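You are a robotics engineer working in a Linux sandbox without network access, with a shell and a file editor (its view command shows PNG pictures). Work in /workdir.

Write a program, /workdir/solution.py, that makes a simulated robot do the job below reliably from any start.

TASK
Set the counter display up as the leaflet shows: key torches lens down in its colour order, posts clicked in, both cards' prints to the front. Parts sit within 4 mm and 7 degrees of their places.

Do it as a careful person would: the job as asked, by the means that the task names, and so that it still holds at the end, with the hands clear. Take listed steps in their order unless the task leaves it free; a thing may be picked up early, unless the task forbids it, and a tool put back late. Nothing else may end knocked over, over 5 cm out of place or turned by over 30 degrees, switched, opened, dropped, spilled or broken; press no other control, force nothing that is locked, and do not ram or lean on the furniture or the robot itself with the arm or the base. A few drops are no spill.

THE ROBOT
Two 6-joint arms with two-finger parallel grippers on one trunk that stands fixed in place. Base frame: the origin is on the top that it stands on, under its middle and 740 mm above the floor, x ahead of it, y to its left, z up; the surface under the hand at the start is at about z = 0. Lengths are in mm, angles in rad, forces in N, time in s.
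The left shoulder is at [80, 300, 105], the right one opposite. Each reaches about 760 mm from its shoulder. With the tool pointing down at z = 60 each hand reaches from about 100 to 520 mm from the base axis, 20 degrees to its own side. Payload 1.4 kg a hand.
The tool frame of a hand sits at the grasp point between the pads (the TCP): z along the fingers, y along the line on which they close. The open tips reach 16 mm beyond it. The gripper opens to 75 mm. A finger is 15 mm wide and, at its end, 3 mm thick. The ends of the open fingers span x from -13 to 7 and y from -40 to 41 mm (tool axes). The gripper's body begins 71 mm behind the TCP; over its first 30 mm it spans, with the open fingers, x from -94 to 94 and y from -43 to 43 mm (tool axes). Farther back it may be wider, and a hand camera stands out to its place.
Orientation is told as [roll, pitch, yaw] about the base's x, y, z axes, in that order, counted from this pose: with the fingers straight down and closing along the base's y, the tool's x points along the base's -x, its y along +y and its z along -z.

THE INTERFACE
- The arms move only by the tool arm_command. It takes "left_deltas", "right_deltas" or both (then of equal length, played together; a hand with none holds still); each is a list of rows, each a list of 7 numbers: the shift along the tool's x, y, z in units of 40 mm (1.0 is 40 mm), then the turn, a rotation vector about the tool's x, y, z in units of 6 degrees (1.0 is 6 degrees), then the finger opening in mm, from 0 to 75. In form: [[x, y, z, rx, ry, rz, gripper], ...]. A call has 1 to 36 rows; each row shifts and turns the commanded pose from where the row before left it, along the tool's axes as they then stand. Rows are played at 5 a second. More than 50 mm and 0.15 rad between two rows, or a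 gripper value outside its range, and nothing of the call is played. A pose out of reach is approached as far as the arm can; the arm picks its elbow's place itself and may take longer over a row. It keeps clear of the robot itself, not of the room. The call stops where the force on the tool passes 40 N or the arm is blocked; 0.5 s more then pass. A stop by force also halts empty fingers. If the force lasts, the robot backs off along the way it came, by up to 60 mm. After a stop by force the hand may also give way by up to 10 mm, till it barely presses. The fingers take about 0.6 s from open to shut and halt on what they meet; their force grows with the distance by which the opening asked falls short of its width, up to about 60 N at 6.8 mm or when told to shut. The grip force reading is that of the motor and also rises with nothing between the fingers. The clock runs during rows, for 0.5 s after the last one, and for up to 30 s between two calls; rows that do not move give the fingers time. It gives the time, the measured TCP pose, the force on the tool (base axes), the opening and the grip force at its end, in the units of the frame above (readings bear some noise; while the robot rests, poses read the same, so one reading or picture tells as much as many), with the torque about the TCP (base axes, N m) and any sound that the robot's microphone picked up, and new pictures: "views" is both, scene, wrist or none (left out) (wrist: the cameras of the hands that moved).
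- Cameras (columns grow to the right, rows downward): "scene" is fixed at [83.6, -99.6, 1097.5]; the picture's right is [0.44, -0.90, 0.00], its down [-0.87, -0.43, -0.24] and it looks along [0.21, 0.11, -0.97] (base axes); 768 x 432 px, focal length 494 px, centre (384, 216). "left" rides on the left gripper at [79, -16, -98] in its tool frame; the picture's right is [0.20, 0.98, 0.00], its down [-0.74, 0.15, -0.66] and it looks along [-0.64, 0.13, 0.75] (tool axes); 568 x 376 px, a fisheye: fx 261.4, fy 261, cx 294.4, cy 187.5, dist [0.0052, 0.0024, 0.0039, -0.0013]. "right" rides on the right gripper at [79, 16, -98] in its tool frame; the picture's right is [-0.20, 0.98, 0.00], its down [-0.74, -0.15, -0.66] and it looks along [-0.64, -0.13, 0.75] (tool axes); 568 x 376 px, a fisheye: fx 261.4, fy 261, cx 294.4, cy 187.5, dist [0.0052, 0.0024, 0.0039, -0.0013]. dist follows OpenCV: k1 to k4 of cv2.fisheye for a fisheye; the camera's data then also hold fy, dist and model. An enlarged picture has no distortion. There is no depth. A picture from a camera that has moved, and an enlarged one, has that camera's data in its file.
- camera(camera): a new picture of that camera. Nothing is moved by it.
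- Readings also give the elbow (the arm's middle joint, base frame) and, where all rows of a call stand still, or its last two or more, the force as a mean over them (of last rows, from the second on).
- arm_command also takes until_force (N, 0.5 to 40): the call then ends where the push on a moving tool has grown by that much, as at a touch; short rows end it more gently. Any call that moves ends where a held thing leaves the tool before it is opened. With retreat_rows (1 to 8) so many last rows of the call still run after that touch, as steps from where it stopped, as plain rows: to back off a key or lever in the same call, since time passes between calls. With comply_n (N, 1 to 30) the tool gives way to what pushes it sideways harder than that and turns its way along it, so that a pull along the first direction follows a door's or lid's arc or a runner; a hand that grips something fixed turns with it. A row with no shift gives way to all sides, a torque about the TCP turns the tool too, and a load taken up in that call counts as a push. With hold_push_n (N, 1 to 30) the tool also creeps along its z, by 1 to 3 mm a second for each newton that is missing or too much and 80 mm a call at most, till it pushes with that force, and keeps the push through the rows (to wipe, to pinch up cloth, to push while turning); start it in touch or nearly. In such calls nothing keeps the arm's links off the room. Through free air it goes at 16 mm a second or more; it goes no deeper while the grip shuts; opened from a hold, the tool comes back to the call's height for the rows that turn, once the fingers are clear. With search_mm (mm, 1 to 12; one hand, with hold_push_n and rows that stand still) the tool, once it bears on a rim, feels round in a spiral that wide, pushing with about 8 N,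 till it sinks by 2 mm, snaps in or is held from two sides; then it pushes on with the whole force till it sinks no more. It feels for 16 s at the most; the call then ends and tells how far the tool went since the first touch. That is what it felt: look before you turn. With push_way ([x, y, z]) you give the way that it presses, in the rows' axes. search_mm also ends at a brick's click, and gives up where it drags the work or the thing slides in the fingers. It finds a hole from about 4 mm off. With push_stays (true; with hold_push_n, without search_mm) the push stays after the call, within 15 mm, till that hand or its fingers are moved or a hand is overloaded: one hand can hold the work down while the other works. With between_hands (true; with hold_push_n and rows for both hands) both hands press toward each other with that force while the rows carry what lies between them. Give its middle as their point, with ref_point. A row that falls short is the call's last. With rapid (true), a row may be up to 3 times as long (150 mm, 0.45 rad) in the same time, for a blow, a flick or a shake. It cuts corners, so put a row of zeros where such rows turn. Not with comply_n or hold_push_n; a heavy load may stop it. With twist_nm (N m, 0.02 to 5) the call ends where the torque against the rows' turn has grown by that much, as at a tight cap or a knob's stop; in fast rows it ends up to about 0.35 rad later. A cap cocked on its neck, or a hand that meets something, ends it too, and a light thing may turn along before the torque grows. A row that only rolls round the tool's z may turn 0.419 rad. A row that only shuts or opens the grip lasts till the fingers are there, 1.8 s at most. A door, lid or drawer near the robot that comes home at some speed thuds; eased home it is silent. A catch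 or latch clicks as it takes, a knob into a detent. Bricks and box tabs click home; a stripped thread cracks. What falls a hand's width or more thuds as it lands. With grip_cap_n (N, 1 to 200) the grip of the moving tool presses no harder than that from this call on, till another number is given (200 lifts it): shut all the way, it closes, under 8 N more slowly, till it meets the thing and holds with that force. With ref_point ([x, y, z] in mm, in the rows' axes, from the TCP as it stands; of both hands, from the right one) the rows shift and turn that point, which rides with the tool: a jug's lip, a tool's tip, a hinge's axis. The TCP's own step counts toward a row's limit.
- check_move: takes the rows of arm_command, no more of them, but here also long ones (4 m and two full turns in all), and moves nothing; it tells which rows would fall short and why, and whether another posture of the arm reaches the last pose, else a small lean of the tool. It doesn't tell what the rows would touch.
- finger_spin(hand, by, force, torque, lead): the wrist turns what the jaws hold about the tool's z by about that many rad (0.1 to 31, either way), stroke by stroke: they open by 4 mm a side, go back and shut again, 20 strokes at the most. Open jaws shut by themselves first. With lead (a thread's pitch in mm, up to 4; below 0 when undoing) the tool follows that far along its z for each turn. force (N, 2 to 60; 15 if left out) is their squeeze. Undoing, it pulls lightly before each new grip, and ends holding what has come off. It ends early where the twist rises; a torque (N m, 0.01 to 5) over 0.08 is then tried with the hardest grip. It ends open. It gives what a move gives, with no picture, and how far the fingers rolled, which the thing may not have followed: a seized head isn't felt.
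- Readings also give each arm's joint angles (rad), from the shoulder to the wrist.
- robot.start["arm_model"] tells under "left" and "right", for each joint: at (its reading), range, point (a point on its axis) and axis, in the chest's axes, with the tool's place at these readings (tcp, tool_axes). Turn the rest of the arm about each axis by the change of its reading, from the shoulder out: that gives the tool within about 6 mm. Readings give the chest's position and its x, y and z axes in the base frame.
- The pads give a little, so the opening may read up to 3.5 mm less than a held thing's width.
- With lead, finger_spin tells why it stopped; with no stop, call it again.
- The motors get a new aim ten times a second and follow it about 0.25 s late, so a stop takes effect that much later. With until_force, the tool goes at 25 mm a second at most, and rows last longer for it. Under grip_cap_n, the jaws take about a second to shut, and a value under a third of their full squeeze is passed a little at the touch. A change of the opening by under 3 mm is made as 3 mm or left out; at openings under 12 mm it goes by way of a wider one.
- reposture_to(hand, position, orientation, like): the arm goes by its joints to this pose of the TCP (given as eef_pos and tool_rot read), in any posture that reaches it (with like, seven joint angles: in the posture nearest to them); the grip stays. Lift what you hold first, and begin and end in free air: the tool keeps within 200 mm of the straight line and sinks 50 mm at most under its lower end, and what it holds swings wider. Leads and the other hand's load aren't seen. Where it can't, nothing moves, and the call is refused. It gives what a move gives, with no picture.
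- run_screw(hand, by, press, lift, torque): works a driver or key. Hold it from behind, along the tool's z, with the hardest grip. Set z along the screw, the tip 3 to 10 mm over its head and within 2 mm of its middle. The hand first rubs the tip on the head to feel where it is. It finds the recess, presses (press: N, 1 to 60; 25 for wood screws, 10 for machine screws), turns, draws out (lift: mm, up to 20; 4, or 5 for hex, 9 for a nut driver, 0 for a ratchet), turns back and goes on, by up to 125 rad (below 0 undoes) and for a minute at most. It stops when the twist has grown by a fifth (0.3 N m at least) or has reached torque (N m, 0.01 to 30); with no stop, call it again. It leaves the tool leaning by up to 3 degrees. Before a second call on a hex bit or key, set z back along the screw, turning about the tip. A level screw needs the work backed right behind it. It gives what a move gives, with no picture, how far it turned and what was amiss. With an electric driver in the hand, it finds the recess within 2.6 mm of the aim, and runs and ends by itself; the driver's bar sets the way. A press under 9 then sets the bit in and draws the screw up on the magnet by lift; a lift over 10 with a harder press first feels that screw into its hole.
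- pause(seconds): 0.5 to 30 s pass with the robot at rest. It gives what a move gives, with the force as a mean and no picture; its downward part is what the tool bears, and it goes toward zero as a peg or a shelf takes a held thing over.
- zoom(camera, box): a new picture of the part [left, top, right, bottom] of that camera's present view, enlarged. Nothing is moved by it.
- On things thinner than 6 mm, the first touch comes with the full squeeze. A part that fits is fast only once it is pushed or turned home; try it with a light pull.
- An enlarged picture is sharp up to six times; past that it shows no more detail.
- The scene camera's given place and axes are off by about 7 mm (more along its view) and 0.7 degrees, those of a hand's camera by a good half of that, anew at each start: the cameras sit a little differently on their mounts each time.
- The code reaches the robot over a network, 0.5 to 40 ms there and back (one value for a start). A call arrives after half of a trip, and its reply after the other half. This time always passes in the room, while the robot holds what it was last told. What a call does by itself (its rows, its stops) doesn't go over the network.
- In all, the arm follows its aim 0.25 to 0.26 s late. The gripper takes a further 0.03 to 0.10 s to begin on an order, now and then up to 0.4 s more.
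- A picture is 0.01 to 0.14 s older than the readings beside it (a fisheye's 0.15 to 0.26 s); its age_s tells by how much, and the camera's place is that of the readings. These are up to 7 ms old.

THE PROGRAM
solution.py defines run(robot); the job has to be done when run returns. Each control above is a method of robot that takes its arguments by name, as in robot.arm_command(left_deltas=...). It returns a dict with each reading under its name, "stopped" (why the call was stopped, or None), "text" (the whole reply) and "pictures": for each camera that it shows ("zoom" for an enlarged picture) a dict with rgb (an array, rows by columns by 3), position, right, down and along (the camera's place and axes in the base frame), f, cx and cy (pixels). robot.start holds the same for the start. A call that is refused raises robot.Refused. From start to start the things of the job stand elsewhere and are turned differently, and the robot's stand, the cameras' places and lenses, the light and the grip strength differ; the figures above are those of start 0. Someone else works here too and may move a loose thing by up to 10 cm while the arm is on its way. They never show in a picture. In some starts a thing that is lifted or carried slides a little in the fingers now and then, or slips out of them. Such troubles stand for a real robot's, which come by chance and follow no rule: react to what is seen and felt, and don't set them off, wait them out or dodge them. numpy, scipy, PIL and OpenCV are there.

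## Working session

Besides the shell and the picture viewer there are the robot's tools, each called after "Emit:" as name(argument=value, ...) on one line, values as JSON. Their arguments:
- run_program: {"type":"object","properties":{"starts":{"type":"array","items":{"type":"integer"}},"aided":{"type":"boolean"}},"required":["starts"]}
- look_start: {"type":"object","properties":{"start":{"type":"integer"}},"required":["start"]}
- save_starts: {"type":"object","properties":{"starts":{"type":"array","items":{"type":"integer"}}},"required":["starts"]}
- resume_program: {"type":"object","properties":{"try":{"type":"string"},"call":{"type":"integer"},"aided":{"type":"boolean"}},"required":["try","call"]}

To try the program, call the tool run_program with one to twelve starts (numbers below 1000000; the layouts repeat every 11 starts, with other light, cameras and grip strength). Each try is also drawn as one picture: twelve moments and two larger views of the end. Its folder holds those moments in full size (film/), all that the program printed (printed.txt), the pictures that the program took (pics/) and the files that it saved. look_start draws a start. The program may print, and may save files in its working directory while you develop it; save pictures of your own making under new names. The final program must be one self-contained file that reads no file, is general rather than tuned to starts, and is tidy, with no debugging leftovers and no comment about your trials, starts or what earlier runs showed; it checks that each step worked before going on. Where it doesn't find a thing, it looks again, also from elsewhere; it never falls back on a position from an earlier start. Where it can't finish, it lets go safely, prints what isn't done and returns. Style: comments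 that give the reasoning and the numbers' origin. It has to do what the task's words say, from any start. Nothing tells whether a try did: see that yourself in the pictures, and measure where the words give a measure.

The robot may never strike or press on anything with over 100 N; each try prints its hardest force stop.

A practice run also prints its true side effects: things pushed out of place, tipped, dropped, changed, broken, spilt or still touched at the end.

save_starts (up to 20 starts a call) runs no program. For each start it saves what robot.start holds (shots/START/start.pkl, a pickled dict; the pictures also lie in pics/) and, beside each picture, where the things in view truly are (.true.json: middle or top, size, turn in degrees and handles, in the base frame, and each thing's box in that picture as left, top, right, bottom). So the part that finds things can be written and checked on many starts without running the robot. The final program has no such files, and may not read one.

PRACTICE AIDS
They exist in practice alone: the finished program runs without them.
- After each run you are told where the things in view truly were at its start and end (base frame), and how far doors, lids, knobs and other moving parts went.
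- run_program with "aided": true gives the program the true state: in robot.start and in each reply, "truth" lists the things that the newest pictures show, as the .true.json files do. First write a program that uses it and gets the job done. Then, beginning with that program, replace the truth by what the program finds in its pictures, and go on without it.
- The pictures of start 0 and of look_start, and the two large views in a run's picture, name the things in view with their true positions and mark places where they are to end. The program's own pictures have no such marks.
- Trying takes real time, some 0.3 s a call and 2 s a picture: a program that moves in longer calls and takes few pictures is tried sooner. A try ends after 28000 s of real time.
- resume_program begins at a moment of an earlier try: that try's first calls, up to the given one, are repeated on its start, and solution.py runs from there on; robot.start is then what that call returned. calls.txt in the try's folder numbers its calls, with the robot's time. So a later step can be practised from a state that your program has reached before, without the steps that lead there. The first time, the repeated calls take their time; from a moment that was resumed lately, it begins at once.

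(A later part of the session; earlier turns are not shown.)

Emit:
run_program(starts=[79,84,73,90,95,101,106,87,93,98,89,94], aided=true)

```text
start 79: the program ran to its end; ended at 109 s after 85 calls; force stops 0; side effects: none; picture: runs/034_start79/film.png
truly, at the start (base frame, mm): display base middle [269.0, -273.0, 15.0], turned -12.0 degrees; low step middle [99.0, -493.0, 12.0], turned -46.0 degrees; key torch middle [418.0, -14.0, 11.0], turned 77.0 degrees; key torch middle [280.0, -130.0, 11.0], turned 101.0 degrees; key torch middle [384.0, 110.0, 11.0], turned 71.0 degrees; key torch middle [254.0, 39.0, 11.0], turned 77.0 degrees; tall step middle [432.0, -525.0, 24.0], turned -66.0 degrees; key torch middle [157.0, -66.0, 11.0], turned 98.0 degrees; key torch middle [407.0, 47.0, 11.0], turned 81.0 degrees; key torch middle [206.0, 118.0, 11.0], turned 95.0 degrees; key torch middle [385.0, -117.0, 11.0], turned 108.0 degrees; post cap middle [301.0, 196.0, 8.0], turned 16.0 degrees; post cap middle [452.0, 111.0, 8.0], turned 66.0 degrees; header card middle [581.0, -475.0, 36.0], turned -93.0 degrees; price card middle [529.0, -472.0, 23.0], turned -93.0 degrees; display post middle [534.0, -372.0, 84.0], turned -93.0 degrees
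truly, at the end (base frame, mm): display base middle [269.0, -273.0, 15.0], turned -12.0 degrees; low step middle [99.0, -493.0, 12.0], turned -46.0 degrees; key torch middle [418.0, -14.0, 11.0], turned 77.0 degrees; key torch middle [280.0, -130.0, 11.0], turned 101.0 degrees; key torch middle [384.0, 110.0, 11.0], turned 71.0 degrees; key torch middle [254.0, 39.0, 11.0], turned 77.0 degrees; tall step middle [432.0, -525.0, 24.0], turned -66.0 degrees; key torch middle [157.0, -66.0, 11.0], turned 98.0 degrees; key torch middle [407.0, 47.0, 11.0], turned 81.0 degrees; key torch middle [206.0, 118.0, 11.0], turned 95.0 degrees; key torch middle [385.0, -117.0, 11.0], turned 108.0 degrees; post cap middle [301.0, 196.0, 8.0], turned 16.0 degrees; post cap middle [452.0, 111.0, 8.0], turned 66.0 degrees; header card middle [581.0, -475.0, 36.0], turned -93.0 degrees; price card middle [529.0, -472.0, 23.0], turned -93.0 degrees; display post middle [534.0, -372.0, 84.0], turned -93.0 degrees
views 59 bad [] gpryrygp
The display is set up.
real 240 s; misses

start 84: the program ran to its end; ended at 179 s after 134 calls; force stops 0; side effects: none; picture: runs/034_start84/film.png
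truly, at the start (base frame, mm): display base middle [270.0, -238.0, 15.0], turned -92.0 degrees; low step middle [29.0, -484.0, 12.0], turned -54.0 degrees; key torch middle [421.0, -8.0, 11.0], turned 89.0 degrees; key torch middle [123.0, -103.0, 11.0], turned 96.0 degrees; key torch middle [422.0, 186.0, 11.0], turned 89.0 degrees; key torch middle [127.0, 22.0, 11.0], turned 112.0 degrees; tall step middle [275.0, -489.0, 24.0], turned -68.0 degrees; key torch middle [240.0, 1.0, 11.0], turned 89.0 degrees; key torch middle [328.0, 139.0, 11.0], turned 46.0 degrees; key torch middle [165.0, 196.0, 11.0], turned 96.0 degrees; key torch middle [327.0, -55.0, 11.0], turned 54.0 degrees; post cap middle [437.0, 74.0, 8.0], turned 68.0 degrees; post cap middle [451.0, -163.0, 8.0], turned 35.0 degrees; header card middle [480.0, -438.0, 36.0], turned -116.0 degrees; price card middle [432.0, -414.0, 23.0], turned -116.0 degrees; display post middle [478.0, -326.0, 84.0], turned -116.0 degrees
truly, at the end (base frame, mm): display base middle [270.0, -238.0, 15.0], turned -92.0 degrees; low step middle [29.0, -484.0, 12.0], turned -54.0 degrees; key torch middle [421.0, -8.0, 11.0], turned 89.0 degrees; key torch middle [123.0, -103.0, 11.0], turned 96.0 degrees; key torch middle [422.0, 186.0, 11.0], turned 89.0 degrees; key torch middle [127.0, 22.0, 11.0], turned 112.0 degrees; tall step middle [275.0, -489.0, 24.0], turned -68.0 degrees; key torch middle [240.0, 1.0, 11.0], turned 89.0 degrees; key torch middle [328.0, 139.0, 11.0], turned 46.0 degrees; key torch middle [165.0, 196.0, 11.0], turned 96.0 degrees; key torch middle [327.0, -55.0, 11.0], turned 54.0 degrees; post cap middle [437.0, 74.0, 8.0], turned 68.0 degrees; post cap middle [451.0, -163.0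, 8.0], turned 35.0 degrees; header card middle [480.0, -438.0, 36.0], turned -116.0 degrees; price card middle [432.0, -414.0, 23.0], turned -116.0 degrees; display post middle [478.0, -326.0, 84.0], turned -116.0 degrees
Stopped: not found: tall step.
Not in place: all parts
real 351 s; misses

start 73: the program ran to its end; ended at 153 s after 122 calls; force stops 0; side effects: none; picture: runs/034_start73/film.png
truly, at the start (base frame, mm): display base middle [270.0, -238.0, 15.0], turned -92.0 degrees; low step middle [29.0, -484.0, 12.0], turned -54.0 degrees; key torch middle [421.0, -8.0, 11.0], turned 89.0 degrees; key torch middle [123.0, -103.0, 11.0], turned 96.0 degrees; key torch middle [422.0, 186.0, 11.0], turned 89.0 degrees; key torch middle [127.0, 22.0, 11.0], turned 112.0 degrees; tall step middle [275.0, -489.0, 24.0], turned -68.0 degrees; key torch middle [240.0, 1.0, 11.0], turned 89.0 degrees; key torch middle [328.0, 139.0, 11.0], turned 46.0 degrees; key torch middle [165.0, 196.0, 11.0], turned 96.0 degrees; key torch middle [327.0, -55.0, 11.0], turned 54.0 degrees; post cap middle [437.0, 74.0, 8.0], turned 68.0 degrees; post cap middle [451.0, -163.0, 8.0], turned 35.0 degrees; header card middle [480.0, -438.0, 36.0], turned -116.0 degrees; price card middle [432.0, -414.0, 23.0], turned -116.0 degrees; display post middle [477.0, -326.0, 84.0], turned -116.0 degrees
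truly, at the end (base frame, mm): display base middle [270.0, -238.0, 15.0], turned -92.0 degrees; low step middle [29.0, -484.0, 12.0], turned -54.0 degrees; key torch middle [421.0, -8.0, 11.0], turned 89.0 degrees; key torch middle [123.0, -103.0, 11.0], turned 96.0 degrees; key torch middle [422.0, 186.0, 11.0], turned 89.0 degrees; key torch middle [127.0, 22.0, 11.0], turned 112.0 degrees; tall step middle [275.0, -489.0, 24.0], turned -68.0 degrees; key torch middle [240.0, 1.0, 11.0], turned 89.0 degrees; key torch middle [328.0, 139.0, 11.0], turned 46.0 degrees; key torch middle [165.0, 196.0, 11.0], turned 96.0 degrees; key torch middle [327.0, -55.0, 11.0], turned 54.0 degrees; post cap middle [437.0, 74.0, 8.0], turned 68.0 degrees; post cap middle [451.0, -163.0, 8.0], turned 35.0 degrees; header card middle [480.0, -438.0, 36.0], turned -116.0 degrees; price card middle [432.0, -414.0, 23.0], turned -116.0 degrees; display post middle [478.0, -326.0, 84.0], turned -116.0 degrees
views 88 bad [] gpryrygp
The display is set up.
real 321 s; misses

start 90: the program ran to its end; ended at 97 s after 86 calls; force stops 0; side effects: none; picture: runs/034_start90/film.png
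truly, at the start (base frame, mm): display base middle [269.0, -273.0, 15.0], turned -12.0 degrees; low step middle [99.0, -493.0, 12.0], turned -46.0 degrees; key torch middle [418.0, -14.0, 11.0], turned 77.0 degrees; key torch middle [280.0, -130.0, 11.0], turned 101.0 degrees; key torch middle [384.0, 110.0, 11.0], turned 71.0 degrees; key torch middle [254.0, 39.0, 11.0], turned 77.0 degrees; tall step middle [432.0, -525.0, 24.0], turned -66.0 degrees; key torch middle [157.0, -66.0, 11.0], turned 98.0 degrees; key torch middle [407.0, 47.0, 11.0], turned 81.0 degrees; key torch middle [206.0, 118.0, 11.0], turned 95.0 degrees; key torch middle [385.0, -117.0, 11.0], turned 108.0 degrees; post cap middle [301.0, 196.0, 8.0], turned 16.0 degrees; post cap middle [452.0, 111.0, 8.0], turned 66.0 degrees; header card middle [581.0, -475.0, 36.0], turned -93.0 degrees; price card middle [529.0, -472.0, 23.0], turned -93.0 degrees; display post middle [534.0, -372.0, 84.0], turned -93.0 degrees
truly, at the end (base frame, mm): display base middle [269.0, -273.0, 15.0], turned -12.0 degrees; low step middle [99.0, -493.0, 12.0], turned -46.0 degrees; key torch middle [418.0, -14.0, 11.0], turned 77.0 degrees; key torch middle [280.0, -130.0, 11.0], turned 101.0 degrees; key torch middle [384.0, 110.0, 11.0], turned 71.0 degrees; key torch middle [254.0, 39.0, 11.0], turned 77.0 degrees; tall step middle [432.0, -525.0, 24.0], turned -66.0 degrees; key torch middle [157.0, -66.0, 11.0], turned 98.0 degrees; key torch middle [407.0, 47.0, 11.0], turned 81.0 degrees; key torch middle [385.0, -117.0, 11.0], turned 108.0 degrees; post cap middle [301.0, 196.0, 8.0], turned 16.0 degrees; post cap middle [452.0, 111.0, 8.0], turned 66.0 degrees; header card middle [581.0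, -475.0, 36.0], turned -93.0 degrees; price card middle [529.0, -472.0, 23.0], turned -93.0 degrees; display post middle [534.0, -372.0, 84.0], turned -93.0 degrees; display post middle [524.0, -572.0, 84.0], turned -93.0 degrees
views 60 bad [('cap', 13)] gpryrygp
The display is set up.
real 254 s; misses

start 95: the program ran to its end; ended at 116 s after 91 calls; force stops 0; side effects: none; picture: runs/034_start95/film.png
truly, at the start (base frame, mm): display base middle [270.0, -238.0, 15.0], turned -92.0 degrees; low step middle [29.0, -484.0, 12.0], turned -54.0 degrees; key torch middle [421.0, -8.0, 11.0], turned 89.0 degrees; key torch middle [123.0, -103.0, 11.0], turned 96.0 degrees; key torch middle [422.0, 186.0, 11.0], turned 89.0 degrees; key torch middle [127.0, 22.0, 11.0], turned 112.0 degrees; tall step middle [275.0, -489.0, 24.0], turned -68.0 degrees; key torch middle [240.0, 1.0, 11.0], turned 89.0 degrees; key torch middle [328.0, 139.0, 11.0], turned 46.0 degrees; key torch middle [165.0, 196.0, 11.0], turned 96.0 degrees; key torch middle [327.0, -55.0, 11.0], turned 54.0 degrees; post cap middle [437.0, 74.0, 8.0], turned 68.0 degrees; post cap middle [451.0, -163.0, 8.0], turned 35.0 degrees; header card middle [480.0, -438.0, 36.0], turned -116.0 degrees; price card middle [433.0, -415.0, 23.0], turned -116.0 degrees; display post middle [477.0, -326.0, 84.0], turned -116.0 degrees
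truly, at the end (base frame, mm): display base middle [270.0, -238.0, 15.0], turned -92.0 degrees; low step middle [29.0, -484.0, 12.0], turned -54.0 degrees; key torch middle [421.0, -8.0, 11.0], turned 89.0 degrees; key torch middle [123.0, -103.0, 11.0], turned 96.0 degrees; key torch middle [422.0, 186.0, 11.0], turned 89.0 degrees; key torch middle [127.0, 22.0, 11.0], turned 112.0 degrees; tall step middle [275.0, -489.0, 24.0], turned -68.0 degrees; key torch middle [240.0, 1.0, 11.0], turned 89.0 degrees; key torch middle [328.0, 139.0, 11.0], turned 46.0 degrees; key torch middle [327.0, -55.0, 11.0], turned 54.0 degrees; post cap middle [437.0, 74.0, 8.0], turned 68.0 degrees; post cap middle [451.0, -163.0, 8.0], turned 35.0 degrees; header card middle [480.0, -438.0, 36.0], turned -116.0 degrees; price card middle [434.0, -415.0, 23.0], turned -116.0 degrees; display post middle [478.0, -326.0, 84.0], turned -116.0 degrees; display post middle [390.0, -505.0, 84.0], turned -116.0 degrees
views 61 bad [] gpryrygp
The display is set up.
real 224 s; misses

start 101: the program ran to its end; ended at 125 s after 99 calls; force stops 0; side effects: none; picture: runs/034_start101/film.png
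truly, at the start (base frame, mm): display base middle [269.0, -273.0, 15.0], turned -12.0 degrees; low step middle [99.0, -493.0, 12.0], turned -46.0 degrees; key torch middle [418.0, -14.0, 11.0], turned 77.0 degrees; key torch middle [280.0, -130.0, 11.0], turned 101.0 degrees; key torch middle [384.0, 110.0, 11.0], turned 71.0 degrees; key torch middle [254.0, 39.0, 11.0], turned 77.0 degrees; tall step middle [432.0, -525.0, 24.0], turned -66.0 degrees; key torch middle [157.0, -66.0, 11.0], turned 98.0 degrees; key torch middle [407.0, 47.0, 11.0], turned 81.0 degrees; key torch middle [206.0, 118.0, 11.0], turned 95.0 degrees; key torch middle [385.0, -117.0, 11.0], turned 108.0 degrees; post cap middle [301.0, 196.0, 8.0], turned 16.0 degrees; post cap middle [452.0, 111.0, 8.0], turned 66.0 degrees; header card middle [581.0, -475.0, 36.0], turned -93.0 degrees; price card middle [529.0, -472.0, 23.0], turned -93.0 degrees; display post middle [534.0, -372.0, 84.0], turned -93.0 degrees
truly, at the end (base frame, mm): display base middle [269.0, -273.0, 15.0], turned -12.0 degrees; low step middle [99.0, -493.0, 12.0], turned -46.0 degrees; key torch middle [418.0, -14.0, 11.0], turned 77.0 degrees; key torch middle [280.0, -130.0, 11.0], turned 101.0 degrees; key torch middle [384.0, 110.0, 11.0], turned 71.0 degrees; key torch middle [254.0, 39.0, 11.0], turned 77.0 degrees; tall step middle [432.0, -525.0, 24.0], turned -66.0 degrees; key torch middle [157.0, -66.0, 11.0], turned 98.0 degrees; key torch middle [407.0, 47.0, 11.0], turned 81.0 degrees; key torch middle [206.0, 118.0, 11.0], turned 95.0 degrees; key torch middle [385.0, -117.0, 11.0], turned 108.0 degrees; post cap middle [301.0, 196.0, 8.0], turned 16.0 degrees; post cap middle [452.0,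 111.0, 8.0], turned 66.0 degrees; header card middle [581.0, -475.0, 36.0], turned -93.0 degrees; price card middle [529.0, -472.0, 23.0], turned -93.0 degrees; display post middle [534.0, -372.0, 84.0], turned -93.0 degrees
views 67 bad [] gpryrygp
The display is set up.
real 277 s; misses

start 106: the program ran to its end; ended at 114 s after 83 calls; force stops 0; side effects: none; picture: runs/034_start106/film.png
truly, at the start (base frame, mm): display base middle [270.0, -238.0, 15.0], turned -92.0 degrees; low step middle [29.0, -484.0, 12.0], turned -54.0 degrees; key torch middle [421.0, -8.0, 11.0], turned 89.0 degrees; key torch middle [123.0, -103.0, 11.0], turned 96.0 degrees; key torch middle [422.0, 186.0, 11.0], turned 89.0 degrees; key torch middle [127.0, 22.0, 11.0], turned 112.0 degrees; tall step middle [275.0, -489.0, 24.0], turned -68.0 degrees; key torch middle [240.0, 1.0, 11.0], turned 89.0 degrees; key torch middle [328.0, 139.0, 11.0], turned 46.0 degrees; key torch middle [165.0, 196.0, 11.0], turned 96.0 degrees; key torch middle [327.0, -55.0, 11.0], turned 54.0 degrees; post cap middle [437.0, 74.0, 8.0], turned 68.0 degrees; post cap middle [451.0, -163.0, 8.0], turned 35.0 degrees; header card middle [480.0, -438.0, 36.0], turned -116.0 degrees; price card middle [434.0, -416.0, 23.0], turned -116.0 degrees; display post middle [478.0, -326.0, 84.0], turned -116.0 degrees
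truly, at the end (base frame, mm): display base middle [270.0, -238.0, 15.0], turned -92.0 degrees; low step middle [29.0, -484.0, 12.0], turned -54.0 degrees; key torch middle [421.0, -8.0, 11.0], turned 89.0 degrees; key torch middle [123.0, -103.0, 11.0], turned 96.0 degrees; key torch middle [422.0, 186.0, 11.0], turned 89.0 degrees; key torch middle [127.0, 22.0, 11.0], turned 112.0 degrees; tall step middle [275.0, -489.0, 24.0], turned -68.0 degrees; key torch middle [240.0, 1.0, 11.0], turned 89.0 degrees; key torch middle [328.0, 139.0, 11.0], turned 46.0 degrees; key torch middle [327.0, -55.0, 11.0], turned 54.0 degrees; post cap middle [437.0, 74.0, 8.0], turned 68.0 degrees; post cap middle [451.0, -163.0, 8.0], turned 35.0 degrees; header card middle [480.0, -438.0, 36.0], turned -116.0 degrees; price card middle [434.0, -415.0, 23.0], turned -116.0 degrees; display post middle [478.0, -326.0, 84.0], turned -116.0 degrees; display post middle [390.0, -505.0, 84.0], turned -116.0 degrees
views 54 bad [] gpryrygp
The display is set up.
real 217 s; misses

start 87: the program ran to its end; ended at 120 s after 87 calls; force stops 0; side effects: none; picture: runs/034_start87/film.png
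truly, at the start (base frame, mm): display base middle [340.0, -273.0, 15.0], turned 27.0 degrees; low step middle [80.0, -477.0, 12.0], turned 159.0 degrees; key torch middle [389.0, -13.0, 11.0], turned 79.0 degrees; key torch middle [265.0, -100.0, 11.0], turned 69.0 degrees; key torch middle [413.0, 156.0, 11.0], turned 100.0 degrees; key torch middle [287.0, 39.0, 11.0], turned 77.0 degrees; tall step middle [355.0, -537.0, 24.0], turned -116.0 degrees; key torch middle [269.0, -25.0, 11.0], turned 73.0 degrees; key torch middle [447.0, 64.0, 11.0], turned 77.0 degrees; key torch middle [280.0, 107.0, 11.0], turned 77.0 degrees; key torch middle [401.0, -106.0, 11.0], turned 89.0 degrees; post cap middle [151.0, 85.0, 8.0], turned 50.0 degrees; post cap middle [153.0, -76.0, 8.0], turned 133.0 degrees; header card middle [610.0, -525.0, 36.0], turned -109.0 degrees; price card middle [561.0, -508.0, 23.0], turned -109.0 degrees; display post middle [593.0, -414.0, 84.0], turned -109.0 degrees
truly, at the end (base frame, mm): display base middle [340.0, -273.0, 15.0], turned 27.0 degrees; low step middle [80.0, -477.0, 12.0], turned 159.0 degrees; key torch middle [389.0, -13.0, 11.0], turned 79.0 degrees; key torch middle [265.0, -100.0, 11.0], turned 69.0 degrees; key torch middle [413.0, 156.0, 11.0], turned 100.0 degrees; key torch middle [287.0, 39.0, 11.0], turned 77.0 degrees; tall step middle [355.0, -537.0, 24.0], turned -116.0 degrees; key torch middle [269.0, -25.0, 11.0], turned 73.0 degrees; key torch middle [447.0, 64.0, 11.0], turned 77.0 degrees; key torch middle [280.0, 107.0, 11.0], turned 77.0 degrees; key torch middle [401.0, -106.0, 11.0], turned 89.0 degrees; post cap middle [151.0, 85.0, 8.0], turned 50.0 degrees; post cap middle [153.0,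 -76.0, 8.0], turned 133.0 degrees; header card middle [610.0, -525.0, 36.0], turned -109.0 degrees; price card middle [561.0, -508.0, 23.0], turned -109.0 degrees; display post middle [593.0, -414.0, 84.0], turned -109.0 degrees
views 61 bad [] gpryrygp
The display is set up.
real 234 s; misses

start 93: the program ran to its end; ended at 113 s after 87 calls; force stops 0; side effects: none; picture: runs/034_start93/film.png
truly, at the start (base frame, mm): display base middle [261.0, -278.0, 15.0], turned -126.0 degrees; low step middle [145.0, -503.0, 12.0], turned -33.0 degrees; key torch middle [413.0, -17.0, 11.0], turned 75.0 degrees; key torch middle [303.0, -100.0, 11.0], turned 79.0 degrees; key torch middle [411.0, 154.0, 11.0], turned 48.0 degrees; key torch middle [285.0, 48.0, 11.0], turned 81.0 degrees; tall step middle [347.0, -541.0, 24.0], turned -97.0 degrees; key torch middle [291.0, -27.0, 11.0], turned 76.0 degrees; key torch middle [372.0, 81.0, 11.0], turned 79.0 degrees; key torch middle [187.0, 67.0, 11.0], turned 61.0 degrees; key torch middle [399.0, -101.0, 11.0], turned 74.0 degrees; post cap middle [440.0, -253.0, 8.0], turned -86.0 degrees; post cap middle [122.0, -89.0, 8.0], turned 95.0 degrees; header card middle [534.0, -541.0, 36.0], turned -61.0 degrees; price card middle [488.0, -566.0, 23.0], turned -61.0 degrees; display post middle [440.0, -478.0, 84.0], turned -61.0 degrees
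truly, at the end (base frame, mm): display base middle [261.0, -278.0, 15.0], turned -126.0 degrees; low step middle [145.0, -503.0, 12.0], turned -33.0 degrees; key torch middle [413.0, -17.0, 11.0], turned 75.0 degrees; key torch middle [303.0, -100.0, 11.0], turned 79.0 degrees; key torch middle [411.0, 154.0, 11.0], turned 48.0 degrees; key torch middle [285.0, 48.0, 11.0], turned 81.0 degrees; tall step middle [347.0, -541.0, 24.0], turned -97.0 degrees; key torch middle [291.0, -27.0, 11.0], turned 76.0 degrees; key torch middle [372.0, 81.0, 11.0], turned 79.0 degrees; key torch middle [399.0, -101.0, 11.0], turned 74.0 degrees; post cap middle [440.0, -253.0, 8.0], turned -86.0 degrees; post cap middle [122.0, -89.0, 8.0], turned 95.0 degrees; header card middle [534.0, -541.0, 36.0], turned -61.0 degrees; price card middle [488.0, -566.0, 23.0], turned -61.0 degrees; display post middle [440.0, -478.0, 84.0], turned -61.0 degrees; display post middle [537.0, -654.0, 84.0], turned -61.0 degrees
views 58 bad [] gpryrygp
The display is set up.
real 273 s; misses

start 98: the program ran to its end; ended at 89 s after 89 calls; force stops 0; side effects: none; picture: runs/034_start98/film.png
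truly, at the start (base frame, mm): display base middle [340.0, -273.0, 15.0], turned 27.0 degrees; low step middle [80.0, -477.0, 12.0], turned 159.0 degrees; key torch middle [389.0, -13.0, 11.0], turned 79.0 degrees; key torch middle [265.0, -100.0, 11.0], turned 69.0 degrees; key torch middle [413.0, 156.0, 11.0], turned 100.0 degrees; key torch middle [287.0, 39.0, 11.0], turned 77.0 degrees; tall step middle [355.0, -537.0, 24.0], turned -116.0 degrees; key torch middle [269.0, -25.0, 11.0], turned 73.0 degrees; key torch middle [447.0, 64.0, 11.0], turned 77.0 degrees; key torch middle [280.0, 107.0, 11.0], turned 77.0 degrees; key torch middle [401.0, -106.0, 11.0], turned 89.0 degrees; post cap middle [151.0, 85.0, 8.0], turned 50.0 degrees; post cap middle [153.0, -76.0, 8.0], turned 133.0 degrees; header card middle [610.0, -525.0, 36.0], turned -109.0 degrees; price card middle [561.0, -508.0, 23.0], turned -109.0 degrees; display post middle [593.0, -414.0, 84.0], turned -109.0 degrees
truly, at the end (base frame, mm): display base middle [340.0, -273.0, 15.0], turned 27.0 degrees; low step middle [80.0, -477.0, 12.0], turned 159.0 degrees; key torch middle [389.0, -13.0, 11.0], turned 79.0 degrees; key torch middle [265.0, -100.0, 11.0], turned 69.0 degrees; key torch middle [413.0, 156.0, 11.0], turned 100.0 degrees; key torch middle [287.0, 39.0, 11.0], turned 77.0 degrees; tall step middle [355.0, -537.0, 24.0], turned -116.0 degrees; key torch middle [269.0, -25.0, 11.0], turned 73.0 degrees; key torch middle [447.0, 64.0, 11.0], turned 77.0 degrees; key torch middle [280.0, 107.0, 11.0], turned 77.0 degrees; key torch middle [401.0, -106.0, 11.0], turned 89.0 degrees; post cap middle [151.0, 85.0, 8.0], turned 50.0 degrees; post cap middle [153.0,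 -76.0, 8.0], turned 133.0 degrees; header card middle [610.0, -525.0, 36.0], turned -109.0 degrees; price card middle [561.0, -508.0, 23.0], turned -109.0 degrees; display post middle [593.0, -414.0, 84.0], turned -109.0 degrees
views 67 bad [] gpryrygp
The display is set up.
real 268 s; misses

start 89: the program ran to its end; ended at 66 s after 65 calls; force stops 0; side effects: none; picture: runs/034_start89/film.png
truly, at the start (base frame, mm): display base middle [362.0, -108.0, 15.0], turned 4.0 degrees; low step middle [107.0, -107.0, 12.0], turned -86.0 degrees; key torch middle [478.0, 150.0, 11.0], turned 90.0 degrees; key torch middle [186.0, 78.0, 11.0], turned 93.0 degrees; key torch middle [406.0, 331.0, 11.0], turned 71.0 degrees; key torch middle [195.0, 231.0, 11.0], turned 60.0 degrees; tall step middle [220.0, -460.0, 24.0], turned -103.0 degrees; key torch middle [290.0, 183.0, 11.0], turned 69.0 degrees; key torch middle [414.0, 254.0, 11.0], turned 75.0 degrees; key torch middle [299.0, 342.0, 11.0], turned 35.0 degrees; key torch middle [485.0, 37.0, 11.0], turned 107.0 degrees; post cap middle [480.0, 284.0, 8.0], turned 47.0 degrees; post cap middle [311.0, 57.0, 8.0], turned -121.0 degrees; header card middle [586.0, -257.0, 36.0], turned -92.0 degrees; price card middle [534.0, -256.0, 23.0], turned -92.0 degrees; display post middle [537.0, -156.0, 84.0], turned -92.0 degrees
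truly, at the end (base frame, mm): display base middle [362.0, -108.0, 15.0], turned 4.0 degrees; low step middle [107.0, -107.0, 12.0], turned -86.0 degrees; key torch middle [478.0, 150.0, 11.0], turned 90.0 degrees; key torch middle [186.0, 78.0, 11.0], turned 93.0 degrees; key torch middle [406.0, 331.0, 11.0], turned 71.0 degrees; key torch middle [195.0, 231.0, 11.0], turned 60.0 degrees; tall step middle [220.0, -460.0, 24.0], turned -103.0 degrees; key torch middle [290.0, 183.0, 11.0], turned 69.0 degrees; key torch middle [414.0, 254.0, 11.0], turned 75.0 degrees; key torch middle [299.0, 342.0, 11.0], turned 35.0 degrees; key torch middle [485.0, 37.0, 11.0], turned 107.0 degrees; post cap middle [480.0, 284.0, 8.0], turned 47.0 degrees; post cap middle [311.0, 57.0, 8.0], turned -121.0 degrees; header card middle [586.0, -257.0, 36.0], turned -92.0 degrees; price card middle [534.0, -256.0, 23.0], turned -92.0 degrees; display post middle [537.0, -156.0, 84.0], turned -92.0 degrees
views 45 bad [] gpryrygp
The display is set up.
real 161 s; misses

start 94: the program ran to its end; ended at 157 s after 95 calls; force stops 0; side effects: none; picture: runs/034_start94/film.png
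truly, at the start (base frame, mm): display base middle [358.0, -270.0, 15.0], turned 164.0 degrees; low step middle [138.0, -498.0, 12.0], turned 130.0 degrees; key torch middle [369.0, -13.0, 11.0], turned 83.0 degrees; key torch middle [281.0, -110.0, 11.0], turned 71.0 degrees; key torch middle [408.0, 148.0, 11.0], turned 96.0 degrees; key torch middle [225.0, 41.0, 11.0], turned 81.0 degrees; tall step middle [349.0, -521.0, 24.0], turned 68.0 degrees; key torch middle [264.0, -33.0, 11.0], turned 84.0 degrees; key torch middle [468.0, 13.0, 11.0], turned 98.0 degrees; key torch middle [337.0, 68.0, 11.0], turned 74.0 degrees; key torch middle [385.0, -118.0, 11.0], turned 102.0 degrees; post cap middle [129.0, -225.0, 8.0], turned 156.0 degrees; post cap middle [383.0, 246.0, 8.0], turned 77.0 degrees; header card middle [539.0, -538.0, 36.0], turned -103.0 degrees; price card middle [489.0, -526.0, 23.0], turned -103.0 degrees; display post middle [512.0, -429.0, 84.0], turned -103.0 degrees
truly, at the end (base frame, mm): display base middle [358.0, -270.0, 15.0], turned 164.0 degrees; low step middle [138.0, -498.0, 12.0], turned 130.0 degrees; key torch middle [369.0, -13.0, 11.0], turned 83.0 degrees; key torch middle [281.0, -110.0, 11.0], turned 71.0 degrees; key torch middle [408.0, 148.0, 11.0], turned 96.0 degrees; key torch middle [225.0, 41.0, 11.0], turned 81.0 degrees; tall step middle [349.0, -521.0, 24.0], turned 68.0 degrees; key torch middle [264.0, -33.0, 11.0], turned 84.0 degrees; key torch middle [468.0, 13.0, 11.0], turned 98.0 degrees; key torch middle [337.0, 68.0, 11.0], turned 74.0 degrees; key torch middle [385.0, -118.0, 11.0], turned 102.0 degrees; post cap middle [383.0, 246.0, 8.0], turned 77.0 degrees; header card middle [539.0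, -538.0, 36.0], turned -103.0 degrees; price card middle [489.0, -526.0, 23.0], turned -103.0 degrees; display post middle [512.0, -429.0, 84.0], turned -103.0 degrees; display post middle [466.0, -623.0, 84.0], turned -103.0 degrees
views 65 bad [('tall step', 12), ('low step', 12)] gpryrygp
The display is set up.
real 306 s; misses
```

```bash
cd /workdir; grep -n "step\|lose\|look_over" runs/034_start84/log.txt | cut -c1-150 | head -50; echo; grep  "step\|lose\|look_over" runs/034_start73/log.txt | cut -c1-150 | head -30
```

```text
16:[12 c18 45s]   rec scene tall step [ 269. -489.   12.] False  doubt
17:[13 c19 53s]   rec scene tall step [ 271. -494.   24.] False  doubt
23:[20 c26 79s]   rec scene tall step [ 266. -479.   12.] False  doubt
24:[21 c27 87s]   rec scene tall step [ 270. -468.   24.] False  doubt
25:[24 c32 100s]   rec scene low step [ 269. -472.   24.] True match 0.91 colour 0.96 (275 -493 0 | 0 0 112)
33:[37 c47 142s]   rec left tall step [218. 699.  24.] False  
38:[47 c62 203s]   fit right low step match 0.55 surprise 5 n 272 moved 10.9/0.6
39:[47 c62 204s]   fit right low step match 0.64 surprise 10 n 278 moved 16.5/1.3
40:[47 c62 204s]   fit right low step match 0.58 surprise 4 n 276 moved 21.6/1.0
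41:[50 c65 210s]   rec scene tall step [  35. -468.   23.] False  doubt
42:[52 c67 214s]   rec scene tall step [  35. -467.   24.] False  doubt
43:[54 c70 221s] > lose low step
44:[57 c74 231s]   rec scene low step [ 262. -476.   24.] True match 0.90 colour 0.95 (269 -500 0 | 0 0 112)
47:[63 c81 249s]   rec left tall step [ 68. 206.  24.] False  
50:[67 c87 267s]   rec right tall step [223. 740.  24.] False  
60:[90 c118 323s]   rec right tall step [220. 752.  24.] False  
61:[92 c121 328s]   rec left tall step [198. 701.  24.] False  
66:[101 c132 345s] < survey TROUBLE not found: tall step
74:[101 c134 351s] tall step False (213 735 -0 | 0 0 90) vs truth [ -62.2 1224.    -0.5] yaw 158.0 tilt 0
75:[101 c134 351s] low step True (272 -500 0 | 0 0 112) vs truth [242.9 -16.   -0.5] yaw 165.8 tilt 0

[8 c15 58s]   rec scene tall step [  35. -489.   12.] False  doubt
[10 c17 70s]   rec scene tall step [ 434. -431.   24.] False  
[13 c20 79s]   rec scene tall step [ 444. -455.   12.] False  
[14 c21 84s]   rec scene tall step [  35. -485.   24.] False  doubt
[18 c25 94s]   rec scene tall step [ 284. -496.   24.] True match 0.90 colour 0.91 (276 -486 0 | -0 0 113)
[24 c31 119s]   rec scene low step [ 448. -436.   12.] False  
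[28 c36 135s]   rec scene low step [  32. -484.   12.] False  doubt
[29 c37 138s]   rec scene low step [ 441. -450.   12.] False  
[32 c40 145s]   rec scene low step [ 440. -446.   12.] False  
[35 c44 158s]   rec right low step [  19. -499.   12.] True match 0.75 colour 0.95 (25 -480 0 | 0 -0 128)
[42 c54 190s]   fit left tall step match 0.97 surprise 1 n 228 moved 1.2/0.1
[62 c82 259s]   fit left tall step match 0.84 surprise 2 n 329 moved 1.6/0.1
[62 c82 260s]   fit left tall step match 0.89 surprise 0 n 327 moved 2.0/0.1
[76 c100 288s] > look_over
[87 c115 310s]   fit right low step match 0.90 surprise 0 n 269 moved 0.8/0.2
[88 c116 311s]   fit right tall step match 0.90 surprise 4 n 231 moved 2.9/0.2
[88 c116 311s] > look_over
[88 c116 311s] > look_over
[91 c122 321s] tall step True (272 -486 0 | 0 0 112) vs truth [-3.1  3.1 -0.5] yaw -179.8 tilt 0
[91 c122 321s] low step True (24 -483 -0 | 0 0 126) vs truth [-4.9  1.4 -0.5] yaw -179.8 tilt 0
```

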